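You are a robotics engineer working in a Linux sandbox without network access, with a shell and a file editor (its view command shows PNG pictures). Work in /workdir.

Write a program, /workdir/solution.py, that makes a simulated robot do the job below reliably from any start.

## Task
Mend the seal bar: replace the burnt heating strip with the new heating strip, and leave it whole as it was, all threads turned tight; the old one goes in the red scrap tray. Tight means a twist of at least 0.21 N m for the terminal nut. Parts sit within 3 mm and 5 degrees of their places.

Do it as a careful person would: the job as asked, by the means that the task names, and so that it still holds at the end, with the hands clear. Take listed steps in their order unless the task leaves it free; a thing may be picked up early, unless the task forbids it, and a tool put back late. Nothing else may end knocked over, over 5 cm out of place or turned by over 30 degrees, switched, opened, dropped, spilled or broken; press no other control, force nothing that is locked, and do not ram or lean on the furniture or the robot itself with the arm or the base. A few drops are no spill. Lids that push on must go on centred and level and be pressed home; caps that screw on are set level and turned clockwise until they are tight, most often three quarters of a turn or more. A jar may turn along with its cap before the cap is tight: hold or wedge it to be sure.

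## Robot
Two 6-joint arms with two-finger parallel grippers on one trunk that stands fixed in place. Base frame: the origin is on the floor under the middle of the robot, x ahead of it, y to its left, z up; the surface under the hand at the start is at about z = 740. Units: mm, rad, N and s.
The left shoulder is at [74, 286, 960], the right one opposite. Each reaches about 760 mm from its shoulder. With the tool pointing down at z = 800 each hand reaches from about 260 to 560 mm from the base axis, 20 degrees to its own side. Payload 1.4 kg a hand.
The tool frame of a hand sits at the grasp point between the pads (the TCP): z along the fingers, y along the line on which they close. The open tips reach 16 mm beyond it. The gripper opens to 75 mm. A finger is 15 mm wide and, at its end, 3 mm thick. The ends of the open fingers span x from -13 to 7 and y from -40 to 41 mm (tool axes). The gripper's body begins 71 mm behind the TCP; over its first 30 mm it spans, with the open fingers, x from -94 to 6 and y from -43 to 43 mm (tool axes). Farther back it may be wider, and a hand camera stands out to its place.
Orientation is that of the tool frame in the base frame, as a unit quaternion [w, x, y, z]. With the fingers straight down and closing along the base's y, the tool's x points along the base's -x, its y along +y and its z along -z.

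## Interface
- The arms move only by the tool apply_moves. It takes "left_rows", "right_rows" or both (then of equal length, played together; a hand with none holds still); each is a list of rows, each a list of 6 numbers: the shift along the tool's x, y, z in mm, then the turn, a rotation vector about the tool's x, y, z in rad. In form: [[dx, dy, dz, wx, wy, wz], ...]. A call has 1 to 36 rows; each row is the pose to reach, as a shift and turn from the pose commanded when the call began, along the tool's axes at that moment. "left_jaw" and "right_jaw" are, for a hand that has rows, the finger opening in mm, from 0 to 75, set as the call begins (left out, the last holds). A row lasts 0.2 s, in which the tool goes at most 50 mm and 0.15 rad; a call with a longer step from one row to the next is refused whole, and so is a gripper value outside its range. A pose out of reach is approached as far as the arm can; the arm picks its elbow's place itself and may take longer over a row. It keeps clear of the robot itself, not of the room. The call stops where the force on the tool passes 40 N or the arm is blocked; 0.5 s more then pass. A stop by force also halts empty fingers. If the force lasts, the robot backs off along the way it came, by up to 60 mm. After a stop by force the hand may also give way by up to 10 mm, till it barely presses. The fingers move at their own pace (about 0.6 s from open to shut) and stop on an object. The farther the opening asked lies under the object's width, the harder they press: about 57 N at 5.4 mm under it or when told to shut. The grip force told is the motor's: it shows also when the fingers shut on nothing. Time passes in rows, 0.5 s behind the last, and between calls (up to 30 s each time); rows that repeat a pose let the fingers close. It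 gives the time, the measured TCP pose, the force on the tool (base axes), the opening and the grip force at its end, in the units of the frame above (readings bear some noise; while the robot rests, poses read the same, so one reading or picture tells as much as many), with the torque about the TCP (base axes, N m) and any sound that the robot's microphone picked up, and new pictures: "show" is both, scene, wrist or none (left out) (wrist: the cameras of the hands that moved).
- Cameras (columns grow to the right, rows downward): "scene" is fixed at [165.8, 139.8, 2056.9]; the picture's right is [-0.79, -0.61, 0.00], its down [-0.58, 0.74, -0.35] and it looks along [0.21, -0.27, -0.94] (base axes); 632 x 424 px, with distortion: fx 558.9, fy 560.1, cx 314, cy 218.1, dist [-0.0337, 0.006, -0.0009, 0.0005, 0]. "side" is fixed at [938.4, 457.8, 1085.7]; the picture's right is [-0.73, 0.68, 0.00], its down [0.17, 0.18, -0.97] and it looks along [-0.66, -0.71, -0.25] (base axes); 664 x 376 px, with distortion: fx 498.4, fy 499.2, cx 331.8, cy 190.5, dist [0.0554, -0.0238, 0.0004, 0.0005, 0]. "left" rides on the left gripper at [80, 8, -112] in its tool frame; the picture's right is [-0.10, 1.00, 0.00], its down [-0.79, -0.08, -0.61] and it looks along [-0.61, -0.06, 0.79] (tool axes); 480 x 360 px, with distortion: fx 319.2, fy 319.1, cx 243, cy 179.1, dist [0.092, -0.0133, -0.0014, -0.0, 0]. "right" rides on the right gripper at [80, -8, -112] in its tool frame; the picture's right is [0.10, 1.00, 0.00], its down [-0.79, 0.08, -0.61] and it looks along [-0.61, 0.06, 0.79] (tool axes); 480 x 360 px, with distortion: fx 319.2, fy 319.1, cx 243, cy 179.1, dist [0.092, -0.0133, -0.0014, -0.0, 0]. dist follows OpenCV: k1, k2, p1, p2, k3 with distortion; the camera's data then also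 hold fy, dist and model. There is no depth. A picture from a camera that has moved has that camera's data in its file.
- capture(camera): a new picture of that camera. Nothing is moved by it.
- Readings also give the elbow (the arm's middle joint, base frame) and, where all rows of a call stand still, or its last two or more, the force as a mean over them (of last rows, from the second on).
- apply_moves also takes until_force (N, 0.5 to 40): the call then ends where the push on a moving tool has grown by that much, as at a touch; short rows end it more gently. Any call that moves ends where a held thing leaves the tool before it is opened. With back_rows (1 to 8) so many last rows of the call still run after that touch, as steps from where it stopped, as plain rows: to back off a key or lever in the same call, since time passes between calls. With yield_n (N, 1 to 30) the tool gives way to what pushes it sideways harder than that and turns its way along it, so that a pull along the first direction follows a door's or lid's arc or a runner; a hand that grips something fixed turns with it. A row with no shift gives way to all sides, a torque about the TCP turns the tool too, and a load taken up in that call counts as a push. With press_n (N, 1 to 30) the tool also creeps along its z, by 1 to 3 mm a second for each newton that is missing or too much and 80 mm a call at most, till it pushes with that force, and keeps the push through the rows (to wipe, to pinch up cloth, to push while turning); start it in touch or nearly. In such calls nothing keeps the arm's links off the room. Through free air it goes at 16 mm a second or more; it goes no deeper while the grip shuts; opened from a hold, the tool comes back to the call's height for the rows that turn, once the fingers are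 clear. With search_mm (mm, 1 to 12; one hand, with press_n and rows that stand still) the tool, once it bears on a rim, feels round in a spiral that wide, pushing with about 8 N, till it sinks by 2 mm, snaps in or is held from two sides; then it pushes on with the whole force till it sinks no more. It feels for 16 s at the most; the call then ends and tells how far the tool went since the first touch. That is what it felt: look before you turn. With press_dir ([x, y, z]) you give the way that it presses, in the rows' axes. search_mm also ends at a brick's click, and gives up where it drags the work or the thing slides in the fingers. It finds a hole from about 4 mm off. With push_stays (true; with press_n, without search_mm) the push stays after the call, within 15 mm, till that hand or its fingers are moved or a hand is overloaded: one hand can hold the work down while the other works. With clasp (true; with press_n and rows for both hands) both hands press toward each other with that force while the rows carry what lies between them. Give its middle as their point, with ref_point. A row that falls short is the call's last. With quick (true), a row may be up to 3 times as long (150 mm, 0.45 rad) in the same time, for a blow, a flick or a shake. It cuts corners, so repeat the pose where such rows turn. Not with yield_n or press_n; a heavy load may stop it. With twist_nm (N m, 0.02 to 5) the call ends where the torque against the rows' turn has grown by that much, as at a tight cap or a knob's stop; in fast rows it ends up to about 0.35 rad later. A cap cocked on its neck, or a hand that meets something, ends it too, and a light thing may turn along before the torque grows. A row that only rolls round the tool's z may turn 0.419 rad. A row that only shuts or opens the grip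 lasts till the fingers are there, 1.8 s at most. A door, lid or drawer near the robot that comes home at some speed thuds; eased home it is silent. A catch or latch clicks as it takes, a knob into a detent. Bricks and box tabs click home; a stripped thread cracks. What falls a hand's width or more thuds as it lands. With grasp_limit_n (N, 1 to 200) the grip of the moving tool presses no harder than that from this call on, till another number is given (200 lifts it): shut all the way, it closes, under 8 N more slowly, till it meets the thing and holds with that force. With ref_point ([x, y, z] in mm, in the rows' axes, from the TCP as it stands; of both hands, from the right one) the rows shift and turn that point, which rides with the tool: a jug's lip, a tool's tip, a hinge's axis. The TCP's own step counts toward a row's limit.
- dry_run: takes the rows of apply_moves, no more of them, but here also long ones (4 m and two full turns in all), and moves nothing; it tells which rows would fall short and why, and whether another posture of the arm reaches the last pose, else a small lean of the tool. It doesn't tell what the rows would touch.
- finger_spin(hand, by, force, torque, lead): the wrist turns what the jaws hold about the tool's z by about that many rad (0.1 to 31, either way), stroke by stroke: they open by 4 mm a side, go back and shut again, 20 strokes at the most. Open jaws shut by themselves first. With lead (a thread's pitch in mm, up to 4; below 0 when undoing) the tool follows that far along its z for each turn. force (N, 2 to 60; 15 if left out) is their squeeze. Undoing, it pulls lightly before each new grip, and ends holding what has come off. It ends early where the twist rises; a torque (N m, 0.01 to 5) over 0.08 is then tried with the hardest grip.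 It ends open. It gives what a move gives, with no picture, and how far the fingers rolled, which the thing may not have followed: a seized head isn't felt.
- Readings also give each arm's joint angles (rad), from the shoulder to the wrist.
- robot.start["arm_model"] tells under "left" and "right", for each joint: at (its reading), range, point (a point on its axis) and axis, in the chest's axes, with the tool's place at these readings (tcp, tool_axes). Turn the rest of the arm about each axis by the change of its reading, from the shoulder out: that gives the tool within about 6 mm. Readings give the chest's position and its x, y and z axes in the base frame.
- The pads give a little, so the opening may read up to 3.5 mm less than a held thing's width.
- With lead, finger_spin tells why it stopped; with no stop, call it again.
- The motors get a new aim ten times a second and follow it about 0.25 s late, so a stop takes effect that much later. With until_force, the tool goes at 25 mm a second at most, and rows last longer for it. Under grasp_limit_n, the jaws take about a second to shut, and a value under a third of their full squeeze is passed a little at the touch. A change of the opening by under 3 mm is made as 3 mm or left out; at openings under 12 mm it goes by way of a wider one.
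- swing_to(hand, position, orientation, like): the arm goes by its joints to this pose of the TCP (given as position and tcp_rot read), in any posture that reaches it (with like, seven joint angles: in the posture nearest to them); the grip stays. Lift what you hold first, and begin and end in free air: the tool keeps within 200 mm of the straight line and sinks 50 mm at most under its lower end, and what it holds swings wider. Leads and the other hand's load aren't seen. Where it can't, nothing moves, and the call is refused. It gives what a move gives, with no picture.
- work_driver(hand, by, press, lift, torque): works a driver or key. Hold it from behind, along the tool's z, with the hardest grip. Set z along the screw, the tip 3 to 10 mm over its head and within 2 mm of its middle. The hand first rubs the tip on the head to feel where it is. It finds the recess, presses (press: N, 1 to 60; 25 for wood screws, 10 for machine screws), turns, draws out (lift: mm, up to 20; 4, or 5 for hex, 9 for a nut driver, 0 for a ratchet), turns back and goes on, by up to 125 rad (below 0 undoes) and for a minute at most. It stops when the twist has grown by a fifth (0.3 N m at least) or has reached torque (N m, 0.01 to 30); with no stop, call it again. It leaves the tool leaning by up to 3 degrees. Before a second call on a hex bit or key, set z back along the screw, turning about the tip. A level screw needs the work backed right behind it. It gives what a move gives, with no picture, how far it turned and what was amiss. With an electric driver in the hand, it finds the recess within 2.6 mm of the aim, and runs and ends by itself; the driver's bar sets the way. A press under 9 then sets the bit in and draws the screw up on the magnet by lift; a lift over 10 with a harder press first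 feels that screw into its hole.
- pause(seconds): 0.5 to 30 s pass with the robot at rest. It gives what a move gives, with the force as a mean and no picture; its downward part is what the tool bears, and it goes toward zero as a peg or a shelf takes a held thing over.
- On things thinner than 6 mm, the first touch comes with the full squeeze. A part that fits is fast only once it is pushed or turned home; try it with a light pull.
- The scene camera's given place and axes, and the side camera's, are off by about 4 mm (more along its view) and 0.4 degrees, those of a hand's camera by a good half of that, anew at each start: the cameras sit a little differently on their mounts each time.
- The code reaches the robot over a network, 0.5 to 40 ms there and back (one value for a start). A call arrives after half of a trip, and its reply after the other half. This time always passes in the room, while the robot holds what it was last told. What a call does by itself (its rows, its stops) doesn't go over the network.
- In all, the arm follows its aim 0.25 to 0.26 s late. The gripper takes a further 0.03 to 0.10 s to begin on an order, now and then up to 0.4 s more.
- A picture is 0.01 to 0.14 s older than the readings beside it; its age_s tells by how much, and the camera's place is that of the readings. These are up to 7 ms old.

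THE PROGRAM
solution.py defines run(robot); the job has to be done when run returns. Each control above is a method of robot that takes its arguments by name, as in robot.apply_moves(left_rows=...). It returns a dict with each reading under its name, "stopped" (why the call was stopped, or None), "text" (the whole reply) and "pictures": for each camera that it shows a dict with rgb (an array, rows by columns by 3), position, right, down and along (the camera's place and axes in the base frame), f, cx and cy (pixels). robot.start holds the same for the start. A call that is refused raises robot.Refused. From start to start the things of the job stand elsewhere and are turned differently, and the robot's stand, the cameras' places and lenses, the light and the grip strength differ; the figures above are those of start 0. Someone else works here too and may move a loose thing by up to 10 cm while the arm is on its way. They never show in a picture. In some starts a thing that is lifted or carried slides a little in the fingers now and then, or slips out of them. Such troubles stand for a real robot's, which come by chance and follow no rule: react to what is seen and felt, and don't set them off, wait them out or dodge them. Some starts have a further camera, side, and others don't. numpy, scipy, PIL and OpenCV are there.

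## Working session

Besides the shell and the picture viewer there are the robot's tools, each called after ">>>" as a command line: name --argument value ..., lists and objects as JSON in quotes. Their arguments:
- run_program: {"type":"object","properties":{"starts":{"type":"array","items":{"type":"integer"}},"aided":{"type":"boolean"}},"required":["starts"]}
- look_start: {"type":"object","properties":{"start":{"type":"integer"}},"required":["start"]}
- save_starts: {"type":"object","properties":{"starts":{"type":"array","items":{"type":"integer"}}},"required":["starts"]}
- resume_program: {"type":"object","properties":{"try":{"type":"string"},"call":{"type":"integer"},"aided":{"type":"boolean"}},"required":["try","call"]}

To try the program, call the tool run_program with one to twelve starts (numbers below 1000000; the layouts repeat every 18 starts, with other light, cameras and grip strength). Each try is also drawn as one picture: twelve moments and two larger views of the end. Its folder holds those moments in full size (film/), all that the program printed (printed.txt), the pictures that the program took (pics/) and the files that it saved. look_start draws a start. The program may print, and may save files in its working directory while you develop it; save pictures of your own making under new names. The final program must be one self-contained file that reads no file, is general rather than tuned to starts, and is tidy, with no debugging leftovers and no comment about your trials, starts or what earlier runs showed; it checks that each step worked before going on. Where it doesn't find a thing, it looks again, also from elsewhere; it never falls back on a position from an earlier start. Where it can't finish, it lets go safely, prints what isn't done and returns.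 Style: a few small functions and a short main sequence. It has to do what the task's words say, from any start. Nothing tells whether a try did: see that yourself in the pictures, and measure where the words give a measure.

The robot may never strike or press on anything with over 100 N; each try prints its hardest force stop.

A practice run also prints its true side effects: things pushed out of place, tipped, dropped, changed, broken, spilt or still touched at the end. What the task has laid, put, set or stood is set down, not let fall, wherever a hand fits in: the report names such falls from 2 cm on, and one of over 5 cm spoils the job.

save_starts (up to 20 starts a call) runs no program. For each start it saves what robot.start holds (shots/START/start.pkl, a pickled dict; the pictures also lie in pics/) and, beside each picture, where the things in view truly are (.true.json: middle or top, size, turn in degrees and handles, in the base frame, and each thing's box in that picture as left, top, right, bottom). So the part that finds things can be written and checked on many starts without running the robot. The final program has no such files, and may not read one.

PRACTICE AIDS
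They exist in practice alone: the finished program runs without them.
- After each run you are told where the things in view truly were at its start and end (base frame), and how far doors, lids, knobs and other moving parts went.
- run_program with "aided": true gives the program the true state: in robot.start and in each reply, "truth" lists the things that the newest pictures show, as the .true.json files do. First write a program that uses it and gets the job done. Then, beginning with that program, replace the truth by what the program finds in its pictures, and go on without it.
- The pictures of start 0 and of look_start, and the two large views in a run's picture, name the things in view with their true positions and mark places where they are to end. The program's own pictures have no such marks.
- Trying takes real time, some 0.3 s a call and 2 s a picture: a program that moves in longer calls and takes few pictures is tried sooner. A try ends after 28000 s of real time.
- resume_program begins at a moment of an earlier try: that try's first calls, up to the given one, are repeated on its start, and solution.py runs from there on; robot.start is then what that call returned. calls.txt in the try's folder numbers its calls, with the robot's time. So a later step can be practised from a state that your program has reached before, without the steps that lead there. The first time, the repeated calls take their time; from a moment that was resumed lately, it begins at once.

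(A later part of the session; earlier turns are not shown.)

```bash
cd /workdir; ls; ls dev | head -100; wc dev/main.py; cat dev/sol.sh; cat solution.py
```

```text
dev
pics
runs
shots
solution.py
start0
view
__pycache__
bench.py
chain.py
core.py
dbg.py
e1.py
e2.py
e3.py
e4.py
ed.py
geo.json
geo.py
grid.py
job.py
kin.py
lib.py
main.py
main_033.py
main_037.py
main_039.py
main_v1.py
main_v2.py
main_v3.py
main_v4.py
mkbench.py
mkscenes.py
mont.py
old
ov.py
rec.sh
rec2.sh
replay.py
show.sh
sol.sh
summ.py
t1.py
t10.py
t11.py
t12.py
t13.py
t14.py
t15.py
t16.py
t17.py
t18.py
t19.py
t2.py
t20.py
t21.py
t22.py
t23.py
t24.py
t25.py
t26.py
t27.py
t28.py
t29.py
t3.py
t30.py
t31.py
t4.py
t40.py
t41.py
t42.py
t43.py
t44.py
t45.py
t46.py
t47.py
t48.py
t5.py
t50.py
t51.py
t52.py
t53.py
t6.py
t7.py
t8.py
t9.py
vis.py
x1.py
zoom.py
 1324  9263 70799 dev/main.py
#!/bin/bash
cat > /workdir/solution.py <<X
import sys
sys.path.insert(0,'/workdir/dev')
import dbg
def run(robot):
    dbg.go(robot$1)
X
date
import sys
sys.path.insert(0,'/workdir/dev')
import dbg
def run(robot):
    dbg.go(robot,drops=(6,7,8,9,10,11,12,13,15),carried=0)
```

```bash
cd /workdir; sed -n 1,460p dev/main.py
```

```text
"""Replaces the burnt heating strip of a seal bar.

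Every part is known as a small solid model. The scene camera finds the parts roughly. The hand cameras then lay the
models' outlines on their pictures, which tells where a part is, how it sits in the fingers and how far the arm's own
readings are off. Poses are 4 x 4 matrices; lengths are in mm and angles in rad.
"""
from contextlib import suppress
from itertools import chain, product

import cv2
import numpy as np
from numpy.linalg import inv, norm
from scipy.linalg import block_diag
from scipy.ndimage import distance_transform_edt, label
from scipy.spatial import ConvexHull
from scipy.spatial.transform import Rotation

TABLE = 740.0       # height of the bench
BEAM = (185, 880)   # the beam that bears the arms, with some room round it, ends at this x and z
STUD = 158.0        # the two studs stand this far from the middle of the bar
STUD_TOP = 65.0     # heights over the bench: the top of a stud,
SHANK = 54.0        # the shoulder under its thread
CARRY = 90.0        # and the level at which things are carried
CELL = 3.0          # grain of the map of the bench
MAP = np.mgrid[60:820:CELL, -640:500:CELL].transpose(1, 2, 0)
LEANS = np.radians([0, 12, 22, 30, 38, 45])    # of the hand at work,
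TILTS = np.radians(np.linspace(-30, 48, 6))    # and when it turns a fallen part over
NUT_TURNS = 6.0     # turns between a tight nut and a free one, at 1 mm a turn
SEEN = 0.33         # share of its outline by which a part counts as seen,
CLEAR = 0.47        # and as seen clearly
TIGHT = 0.38        # twist (N m) to be read at a tight nut; it includes the friction of the wrist
ATTEMPTS = 6
TAPS = [0.85 * k ** 0.5 * np.array([np.cos(2.4 * k), np.sin(2.4 * k)]) for k in range(28)]    # where to feel for a stud


class Mishap(Exception):
    """A step did not work out."""


# ---------------------------------------------------------------- poses

def pose(p=(0, 0, 0), turn=(0, 0, 0)):
    T = np.eye(4)
    T[:3, :3] = turn if np.shape(turn) == (3, 3) else Rotation.from_rotvec(turn).as_matrix()
    T[:3, 3] = p
    return T


def flat(x=0.0, y=0.0, z=0.0, yaw=0.0):
    c, s = np.cos(yaw), np.sin(yaw)
    return np.array([[c, -s, 0, x], [s, c, 0, y], [0, 0, 1, z], [0, 0, 0, 1.0]])


def pinch(p, heading=0.0, lean=0.0):
    """The tool pose with the fingertips at p, pointing down and leaning so that they point towards the heading."""
    return flat(*p, heading) @ pose(turn=(0, np.pi - lean, 0)) @ flat(1.2 - 6.1 * lean, 0, -14.7)


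def gap(A, B):
    """The shift and turn that lead from pose B to pose A."""
    return np.r_[A[:3, 3] - B[:3, 3], Rotation.from_matrix(A[:3, :3] @ B[:3, :3].T).as_rotvec()]


def nudge(T, v):
    return pose(T[:3, 3] + v[:3], Rotation.from_rotvec(v[3:]).as_matrix() @ T[:3, :3])


def up(T, height):
    return flat(z=height) @ T


def carry(T, points):
    return np.asarray(points, float) @ T[:3, :3].T + T[:3, 3]


def unit(v):
    return v / (norm(v, axis=-1, keepdims=True) + 1e-12)


def dot(a, b):
    return (a * b).sum(-1)


def levered(v):
    """Maps a small motion about one point to the same motion about the point v away."""
    return np.block([[np.eye(3), np.cross(np.eye(3), v).T], [np.zeros((3, 3)), np.eye(3)]])


def cell_of(p):
    return tuple(np.clip(np.rint((p[:2] - MAP[0, 0]) / CELL), 0, np.array(MAP.shape[:2]) - 1).astype(int))


def leeway(*sigma):
    """The covariance of a pose, from three deviations in mm and three in degrees."""
    return np.diag(np.square(np.multiply(sigma, [1, 1, 1, *[np.pi / 180] * 3]))) + 1e-12 * np.eye(6)


def loose(mm, degrees):
    return leeway(mm, mm, 0.1, 0, 0, degrees)


# ---------------------------------------------------------------- models

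GREEN, STEEL, BRASS, BLACK = (105, 135, 115), (150, 150, 150), (140, 105, 25), (35, 36, 38)
TAN, MICA, BURNT, BROWN, RED = (145, 105, 62), (170, 155, 120), (70, 50, 42), (62, 36, 28), (130, 35, 35)
PLATE = (151, 151, 151)
FLANKS = {BRASS: (90, 85, 25), PLATE: GREEN}    # upright faces of metal mirror the bench


def tone(colour):
    return np.log(np.add(colour, 20.0))


class Solid:
    """A convex body, with points along its edges (place, step to the next one, normals of both faces)."""

    def __init__(self, corners, colour, spacing=3.0):
        hull = ConvexHull(corners)
        self.corners, self.planes = hull.points[hull.vertices], np.unique(hull.equations.round(6), axis=0)
        self.tones = tone(np.where(np.abs(self.planes[:, 2:3]) > 0.5, colour, FLANKS.get(colour, colour)))
        rows = []
        for (i, k), j in np.ndenumerate(hull.neighbors):
            n1, n2 = hull.equations[[i, j], :3]
            if spacing and i < j and n1 @ n2 < 0.9999:
                a, b = hull.points[np.delete(hull.simplices[i], k)]
                count = int(norm(b - a) / spacing) + 1
                rows += [[a + (b - a) * (s + 0.5) / count, (b - a) / count, n1, n2] for s in range(count)]
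        self.edges = np.reshape(rows, (-1, 4, 3))


def box(x, y, z, colour, spacing=3.0):
    return Solid([(a, b, c) for a in x for b in y for c in z], colour, spacing)


def disc(x, radius, z, colour):
    turns = np.linspace(0, 2 * np.pi, 32 if radius > 6 else 16, endpoint=False)
    return Solid([(x + radius * np.cos(a), radius * np.sin(a), c) for a in turns for c in z], colour, 2.0)


def finger(side):
    """Only the tip has edges to be looked for; the rest just hides things."""
    cuts = [(14.7, -7, 0, 2.7), (-8, -26.4, 0.3, 6.7), (-45, -64, 0.3, 21), (-70, -94, -2, 30)]
    rings = [[(x, side * y, z) for x in (4.6, back) for y in (inner, outer)] for z, back, inner, outer in cuts]
    return [Solid(rings[k] + rings[k + 1], BLACK, 0 if k else 1.5) for k in range(3)]


ENDS = (1, -1)
FINGERS = {side: finger(side) for side in ENDS}
PALM = [box((-94, 6), (-70, 70), (-100, -60), BLACK, 0)]
JIG = [box((-189.7, 189.7), (-33.5, 33.5), (0, 4), PLATE, 5)] + [
    box(np.multiply(a, x), np.multiply(b, y), (4, 18.7), STEEL)
    for a in ENDS for b in ENDS for x, y in (((161.5, 179), (19.5, 25.1)), ((179, 184.2), (2.5, 25.1)))]
BAR = [box((-175, 175), (-15.8, 15.8), (4, 26), STEEL, 4), box((-148, 148), (-3.5, 3.5), (26, 36), BROWN, 4)] + [
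    disc(a * STUD, *rest) for a in ENDS
    for rest in ((10, (26, 36), BROWN), (2.95, (36, STUD_TOP), STEEL))]
EYELETS = [disc(a * STUD, 11, (0.5, 3.6), BRASS) for a in ENDS]
NEW_STRIP, OLD_STRIP = ([box((-148.5, 148.5), (-7, 7), (0, 4), colour, 4)] + EYELETS for colour in (MICA, BURNT))
COVER = [box((-144, 144), (-10.9, 10.9), (13, 16), TAN)] + [box((-144, 144), (a * 8, a * 10.9), (0, 13), TAN) for a in ENDS]
CLAMP = [box((-13, 13), (-13, 13), (0, 14), BLACK, 2), box((13, 26), (-13, 13), (3.5, 14), BLACK, 2),
         disc(0, 3.7, (-0.02, 14.02), (8, 8, 8))]
NUT = [disc(0, 14.04, (5, 16), BRASS), disc(0, 7, (0, 5), BRASS), disc(0, 3.4, (-0.02, 16.02), (55, 52, 20))]
REST = [box((-102, 102), (-13, 13), (0, 3), PLATE, 5)] + [box((a * 102, a * 118), (-50, 50), (0, 14), PLATE) for a in ENDS]
TRAY = [box((-186, 186), (-39, 39), (0, 4), RED, 0)] + [    # only the outside of its rim shows as an edge
    box(np.multiply(a, x), np.multiply(a, y), z, RED, spacing) for a in ENDS for x, y, z, spacing in (
        ((-186, 186), (35, 41.5), (0, 24), 0), ((-176, 176), (41, 41.8), (22, 24), 5),
        ((183, 189), (-38, 38), (0, 24), 0), ((188.5, 189.3), (-28, 28), (22, 24), 3))]


class Part:
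    """A thing and its place. `turns` are the yaws at which it looks the same, `falls` the other ways in which it can
    lie, `span` its length and width between the fingers, `grips` the points and headings at which the fingertips may
    hold it, `core` the point by which it is turned over, `seat` its place on the bar, `rims` the levels at which it may
    catch on the way there and `tail` the distance to the end of a long part."""

    def __init__(self, name, solids, place=None, turns=2, falls=(), span=(0, 0), grips=(), core=(0, 0, 0),
                 seat=np.eye(4), rims=(), tail=0.0):
        self.name, self.solids, self.place = name, solids, place
        self.span, self.grips, self.core, self.seat, self.tail = span, grips, core, seat, tail
        self.rims = np.subtract(rims, seat[2, 3])
        self.turns = [flat(yaw=2 * np.pi * k / turns) for k in range(turns)]
        self.rests = [pose(turn=np.radians((roll, pitch, 0))) for roll, pitch in ((0, 0), *falls)]
        self.lay = self.refuge = None     # where it last lay, and where it can be set down
        self.lost = self.astray = False   # whether it has to be found anew, and whether it may lie askew on something

    def moved(self, motion):
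        return Part(self.name, self.solids, motion @ self.place)

    def corners(self):
        return carry(self.place, np.concatenate([solid.corners for solid in self.solids]))

    def width(self, grip):
        return norm(self.span * grip[:2, 1])

    def resting(self, place, level):
        """The place, raised or lowered till the part touches the level."""
        return up(place, level - self.moved(place @ inv(self.place)).corners()[:, 2].min())

    def fallen(self):
        return self.astray or self.place[2, 2] < 0.999


# ---------------------------------------------------------------- seeing

class View:
    """A picture and the place of its camera."""

    def __init__(self, pic, place=None):
        self.pic, self.rgb, self.f, self.slopes = pic, pic["rgb"].astype(np.float32), pic["f"], {}
        axes = Rotation.from_matrix(np.column_stack([pic["right"], pic["down"], pic["along"]])).as_matrix()
        self.place = pose(pic["position"], axes) if place is None else place

    def pixels(self, xy):
        k1, k2, p1, p2, k3 = self.pic.get("dist", np.zeros(5))
        x, y = xy[..., 0], xy[..., 1]
        r2 = np.minimum(x * x + y * y, 1.5)
        k = 1 + r2 * (k1 + r2 * (k2 + r2 * k3))
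        u = x * k + 2 * p1 * x * y + p2 * (r2 + 2 * x * x)
        v = y * k + 2 * p2 * x * y + p1 * (r2 + 2 * y * y)
        return np.stack([self.f * u + self.pic["cx"], self.pic.get("fy", self.f) * v + self.pic["cy"]], -1)

    def shows(self, xy):
        px = self.pixels(xy)
        return ((px > 3) & (px < np.array(self.rgb.shape[1::-1]) - 4)).all(-1)

    def sample(self, image, xy):
        return cv2.remap(image, self.pixels(xy).astype(np.float32), None, cv2.INTER_LINEAR)

    def slope(self, blur):
        """The colour gradients along columns and rows, relative to the brightness round about."""
        if blur not in self.slopes:
            smooth = cv2.GaussianBlur(self.rgb, (0, 0), blur)
            level = cv2.GaussianBlur(self.rgb, (0, 0), 3 + 1.5 * blur) + 0.18 * self.rgb.mean()
            gain = 2.5 * np.hypot(blur, 1.0) / 8
            self.slopes[blur] = [cv2.Sobel(smooth, cv2.CV_32F, *d) * gain / level for d in ((1, 0), (0, 1))]
        return self.slopes[blur]

    def rays(self, z):
        """The rays to the cells of the map at the level z."""
        c = carry(inv(self.place), np.insert(MAP, 2, z, axis=2))
        return c[..., :2] / np.maximum(c[..., 2:], 1)

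    def from_above(self, z):
        """The picture laid out on the map at the level z, in tones relative to the bench's green; nan where unseen."""
        rgb, shown = self.sample(cv2.GaussianBlur(self.rgb, (0, 0), 0.7), self.rays(z)), self.shows(self.rays(z))
        greenness = 3 * rgb[..., 1] - 2 * rgb[..., 0] - rgb[..., 2]
        bench = np.median(rgb[shown & (greenness >= np.percentile(greenness[shown], 80))], axis=0)
        return np.where(shown[..., None], tone(rgb * np.divide(GREEN, bench)) - tone(GREEN), np.nan)

    def drawn(self, parts, z):
        """The same as it would be with nothing but the parts on the bench."""
        tones = cast(self.place, parts, self.rays(z).reshape(-1, 2))[1] - tone(GREEN)
        return cv2.GaussianBlur(tones.reshape(*MAP.shape[:2], 3), (0, 0), 0.9)


def cast(camera, parts, xy):
    """The depth, tone and normal of what the rays through xy meet first."""
    rays = np.c_[xy, np.ones(len(xy))]
    depth, tones, normal = np.full(len(xy), 1e5), np.tile(tone(GREEN), (len(xy), 1)), np.zeros((len(xy), 3))
    for part in parts:
        T = inv(camera) @ part.place
        for solid in part.solids:
            c, hit = carry(T, solid.corners), np.arange(len(xy))
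            if c[:, 2].min() > 1:
                span = c[:, :2] / c[:, 2:]
                hit = np.flatnonzero(((xy >= span.min(0)) & (xy <= span.max(0))).all(1))
            n = solid.planes[:, :3] @ T[:3, :3].T
            rate = rays[hit] @ n.T + 1e-12
            t = (n @ T[:3, 3] - solid.planes[:, 3]) / rate
            entries = np.where(rate < 0, t, -np.inf)
            enter = entries.max(1)
            good = (enter < np.where(rate > 0, t, np.inf).min(1)) & (enter > 0) & (enter < depth[hit])
            hit, face = hit[good], entries.argmax(1)[good]
            depth[hit], tones[hit], normal[hit] = enter[good], solid.tones[face], n[face]
    return depth, tones, normal


class Outline:
    """The points on the edges of the movers that a view should show, with the change of colour expected at each."""

    def __init__(self, view, movers, others):
        rows = []
        for part in movers:
            T = inv(view.place) @ part.place
            rows.append(np.concatenate([solid.edges for solid in part.solids]) @ T[:3, :3].T)
            rows[-1][:, 0] += T[:3, 3]
        P, along, n1, n2 = np.concatenate(rows).transpose(1, 0, 2)
        front1, front2 = (P * n1).sum(1) < 0, (P * n2).sum(1) < 0
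        keep = np.where((n1 * n2).sum(1) < 0.85, front1 | front2, front1 != front2) & (P[:, 2] > 30)
        keep[keep] = view.shows(P[keep, :2] / P[keep, 2:])
        P, along = P[keep], along[keep]
        xy = P[:, :2] / P[:, 2:]
        step = (along[:, :2] - xy * along[:, 2:]) / P[:, 2:] * view.f
        across = unit(step[:, ::-1] * [1, -1])
        rays = np.concatenate([xy + across * s / view.f for s in (0, -1.5, 1.5)])
        depth, tones, normal = (np.split(a, 3) for a in cast(view.place, movers + others, rays))
        change = tones[2] - tones[1]
        keep = (depth[0] > P[:, 2] - 0.3) & (change.any(1) | (norm(np.cross(normal[1], normal[2]), axis=1) > 0.7))
        brighter = change.mean(1, keepdims=True)
        unsure = np.abs(brighter) < 0.45    # gloss and shade may make either side the brighter one
        seek, either = unit(change - np.where(unsure, 1, 0.8) * brighter), 0.6 * unsure[:, 0]
        contrast = 0.6 * (seek * change).sum(1) + 0.2 * either
        weight = np.minimum(norm(step, axis=1) / 5, 1) * np.minimum(contrast / 0.25, 1)
        self.view, self.P, self.xy, self.across, self.weight = view, P[keep], xy[keep], across[keep], weight[keep]
        self.seek, self.either = np.float32(seek / contrast[:, None])[keep], np.float32(either / contrast)[keep]

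    def match(self, xy, blur, pick=slice(None)):
        """How much of the expected change the picture has at xy (guesses by points by 2)."""
        across = np.float32(self.across[pick])
        slope = sum(self.view.sample(image, xy) * across[:, [k]] for k, image in enumerate(self.view.slope(blur)))
        return np.einsum("hnc,nc->hn", slope, self.seek[pick]) + np.abs(slope @ np.full(3, 1 / 3, "f")) * self.either[pick]

    def motion(self, frame):
        """How the points move in the picture with shifts along and turns about the axes of the frame."""
        F = inv(self.view.place) @ frame
        axes, lever = F[:3, :3].T, self.P - F[:3, 3]
        d = np.stack([np.broadcast_to(a, lever.shape) for a in axes] + [np.cross(a, lever) for a in axes])
        return (d[..., :2] - self.xy * d[..., 2:]) / self.P[:, 2:]

    def measure(self, reach):
        """For each point, the pixels to the nearest fitting edge of the picture and how clear that edge is."""
        s = np.arange(-reach, reach + 0.1, 0.5)
        r = self.match(self.xy + s[:, None, None] * self.across / self.view.f, 0.7)
        peak = (r[1:-1] >= r[:-2]) & (r[1:-1] > r[2:])
        worth = np.where(peak, np.tanh(r[1:-1]), 0) * np.exp(-1.1 * (s[1:-1, None] / reach) ** 2)
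        k, i = worth.argmax(0) + 1, np.arange(len(self.xy))
        a, b, c = r[k - 1, i], r[k, i], r[k + 1, i]
        offset = s[k] + 0.25 * np.clip((a - c) / np.minimum(a - 2 * b + c, -1e-6), -1, 1)
        return offset, np.where(worth.max(0) > 0, np.clip(1.5 * np.tanh(b) - 0.3, 0, 1), 0)

    def guess(self, frame, root, tries):
        """The best of many random motions, refined on ever sharper pictures."""
        rng = np.random.default_rng(0)
        pick = rng.permutation(len(self.P))[:250]
        J, weight = np.tensordot(root.T, self.motion(frame)[:, pick], 1), self.weight[pick]
        pull = (J * self.across[pick]).sum(2) * self.view.f
        guesses = np.r_[np.zeros((1, 6)), rng.normal(size=(tries, 6)) * 1.2]
        for blur, scatter in ((3, 5), (3, 3), (3, 2), (1.5, 1.5), (1.5, 1), (1.5, 0.7), (0.7, 0.5), (0.7, 0.5)):
            r = np.tanh(np.maximum(self.match(self.xy[pick] + np.tensordot(guesses, J, 1), blur, pick), -0.2))
            score = r @ weight / weight.sum() - (0.003 + 0.6 / self.weight.sum()) * (guesses ** 2).sum(1)
            best = guesses[np.argsort(-score)[:30]]
            spread = np.linalg.cholesky(inv(pull @ pull.T / len(pick) * 4 / scatter ** 2 + np.eye(6) * 5 / scatter))
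            guesses = np.r_[best, np.repeat(best, 15, 0) + rng.normal(size=(450, 6)) @ spread.T]
        return root @ best[0]


def fit(view, movers, others, frame, doubt, tries=600):
    """Lays the outline of the movers on the picture, within the doubt about their pose along the axes of the frame.
    Gives the motion that does it, the share of the outline that was found and what that tells about the pose."""
    x, prior = np.zeros(6), inv(doubt)
    for reach in [0, 0] * (tries > 0) + [4, 3, 2.5, 2.5]:
        motion, here = frame @ pose(x[:3], x[3:]) @ inv(frame), frame @ pose(x[:3])
        outline = Outline(view, [part.moved(motion) for part in movers], others)
        if outline.weight.sum() < 6:
            return np.eye(4), 0.0, np.zeros((6, 6))
        if not reach:
            x += outline.guess(here, np.linalg.cholesky(doubt) * (0.4 if x.any() else 1), tries)
            continue
        offset, clear = outline.measure(reach)
        J, step = (outline.motion(here) * outline.across).sum(2).T * view.f, np.zeros(6)
        for _ in range(6):
            w = outline.weight * clear / (1 + ((offset - J @ step) / (reach / 4)) ** 2)
            info = J.T @ (J * w[:, None])
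            step = np.linalg.solve(info + prior, J.T @ (w * offset) - prior @ x)
        x += step
    share = outline.weight @ (clear * (np.abs(offset - J @ step) < 1.2)) / (outline.weight.sum() + 2)
    return frame @ pose(x[:3], x[3:]) @ inv(frame), share, info


def wary_fit(view, movers, others, frame, narrow, wide, margin):
    """The fit within the narrow doubt, unless one within the wide doubt finds more of the outline by the margin."""
    near = fit(view, movers, others, frame, narrow, 1000)
    far = fit(view, movers, others, frame, wide, 3000) if near[1] + margin < 0.8 else near
    return far if far[1] > near[1] + margin else near


def likely_places(view, movers, odds, backdrop=None):
    """Some places for the first mover at which a drawing of all the movers best explains how the picture differs from
    a backdrop, or from the bare bench. Each comes with its likeness, weighted by the odds of its cell of the map."""
    origin = movers[0].place[:3, 3]
    corners = np.concatenate([part.corners() for part in movers])
    size = int(norm(corners - origin, axis=1).max() / CELL) + 6
    grid = (np.indices((2 * size + 1,) * 2) - size) * CELL
    depth, tones, _ = cast(pose(origin + [0, 0, 5000], (np.pi, 0, 0)), movers, grid.reshape(2, -1).T * [1, -1] / 5000)
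    solid, by_hue = (depth < 1e4).reshape(grid.shape[1:]), np.eye(3) - 0.2
    drawing = np.dstack([(tones - tone(GREEN)).reshape(*solid.shape, 3) @ by_hue, solid, distance_transform_edt(~solid) < 3])
    drawing = cv2.GaussianBlur(np.float32(drawing), (0, 0), 0.7)
    level = origin[2] + 5000 - np.median(depth[depth < 1e4])
    behind = np.nan_to_num(backdrop(level)) @ by_hue if backdrop else np.zeros((*odds.shape, 3))
    change = np.nan_to_num(view.from_above(level)) @ by_hue - behind
    seen = np.float32(np.dstack([2 * change, -2 * dot(change, behind), dot(change, change), -2 * behind, dot(behind, behind)]))
    best, yaws = np.zeros((2, *MAP.shape[:2]))
    for yaw in np.arange(-np.pi / len(movers[0].turns), np.pi / len(movers[0].turns), 2.0 / size):
        turned = cv2.warpAffine(drawing, cv2.getRotationMatrix2D((size, size), np.degrees(yaw), 1), solid.shape)
        tones, covered, near = np.split(turned, [3, 4], axis=2)
        kernels = np.dstack([tones, covered, near, tones * covered, covered ** 2])
        sums = [cv2.filter2D(seen[..., k], -1, kernels[..., k]) for k in range(9)]
        likeness = odds * sum(sums[:4]) / (sum(sums[4:]) + 1.05 * (tones ** 2).sum())
        yaws[likeness > best], best = yaw, np.maximum(best, likeness)
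    for _ in range(4):
        cell = np.unravel_index(best.argmax(), best.shape)
        if best[cell] > 0.35:
            yield best[cell], flat(*MAP[cell], 0, yaws[cell]) @ flat(*-origin[:2]) @ movers[0].place
        best[norm(MAP - MAP[cell], axis=2) < 30] = 0


def search(view, movers, others, odds):
    """Motions that bring the movers to where the picture seems to show them, each with how surely it does."""
    for likeness, place in likely_places(view, movers, odds):
        rough = place @ inv(movers[0].place)
        fine, share, _ = fit(view, [part.moved(rough) for part in movers], others, pose(place[:3, 3]), loose(6, 1.5))
        yield (likeness + share) / 2, fine @ rough


# ---------------------------------------------------------------- the arms

class Errors:
    """Learns from sightings how far a hand truly is from where it is read. It is a Gaussian process over the offsets
    of the joints, their sag under the hand's weight, an offset of the whole stand and one of the tool. The joints'
    offsets also change with the posture and partly with each move."""
    FIXED = np.r_[np.radians([0.6, 0.6, 0.6, 2.5, 1.5, 3.3]), np.radians([0, 0.15, 0.15, 0.7, 0.5, 0.5]),
                  10, 10, 3, np.radians([0.6, 0.6, 0.3]), 2, 2, 2.5, np.radians([0.25, 0.25, 0.25])] ** 2
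    BY_POSTURE = np.r_[np.radians([0.13, 0.15, 0.08, 0.12, 0.2, 0.2]), np.zeros(18)] ** 2
    PASSING = np.r_[np.radians([0.13, 0.07, 0.04, 0.06, 0.06, 0.06]), np.zeros(18)] ** 2

    def __init__(self):
        self.states, self.errors, self.noises = [np.zeros((0, 6)), np.zeros(0), np.zeros((0, 6, 24))], [], []
        self.inverse, self.weights = np.zeros((0, 0)), np.zeros(0)

    def kinship(self, a, b):
        apart = ((a[0][:, None] - b[0]) ** 2).sum(2)[..., None]
        fresh = 0.7 ** np.abs(a[1][:, None] - b[1])[..., None]
        shared = self.FIXED + self.BY_POSTURE * np.exp(-apart) + self.PASSING * np.exp(-10 * apart) * fresh
        blocks = (a[2][:, None] * shared[:, :, None]) @ b[2].transpose(0, 2, 1)
        return blocks.transpose(0, 2, 1, 3).reshape(6 * len(a[0]), 6 * len(b[0]))

    def mean(self, state):
        return self.kinship(state, self.states) @ self.weights

    def doubt(self, state):
        k = self.kinship(state, self.states)
        return self.kinship(state, state) - k @ self.inverse @ k.T

    def learn(self, state, error, noise):
        self.states = [np.concatenate(pair)[-120:] for pair in zip(self.states, state)]
        self.errors, self.noises = [*self.errors, error][-120:], [*self.noises, noise][-120:]
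        self.inverse = inv(self.kinship(self.states, self.states) + block_diag(*self.noises))
        self.weights = self.inverse @ np.concatenate(self.errors)


class Arm:
    """One arm. Its goals are true poses of the tool; it allows for the errors of its readings and for friction."""
    JOINTS = [0, 1, 3, 4, 5, 6]
    PLAY = 0.003       # backlash of the first joint
    STRETCHED = 0.3    # the least bend of the elbow

    def __init__(self, robot, side, waiting):
        start, model = robot.start, robot.start["arm_model"][side]
        chest = pose(start["chest position"], Rotation.from_matrix(np.transpose(start["chest axes"])).as_matrix())
        self.robot, self.side, self.waiting = robot, side, waiting
        self.zero, self.limits, axes, points = (np.array(model[k])[self.JOINTS] for k in ("at", "range", "axis", "point"))
```

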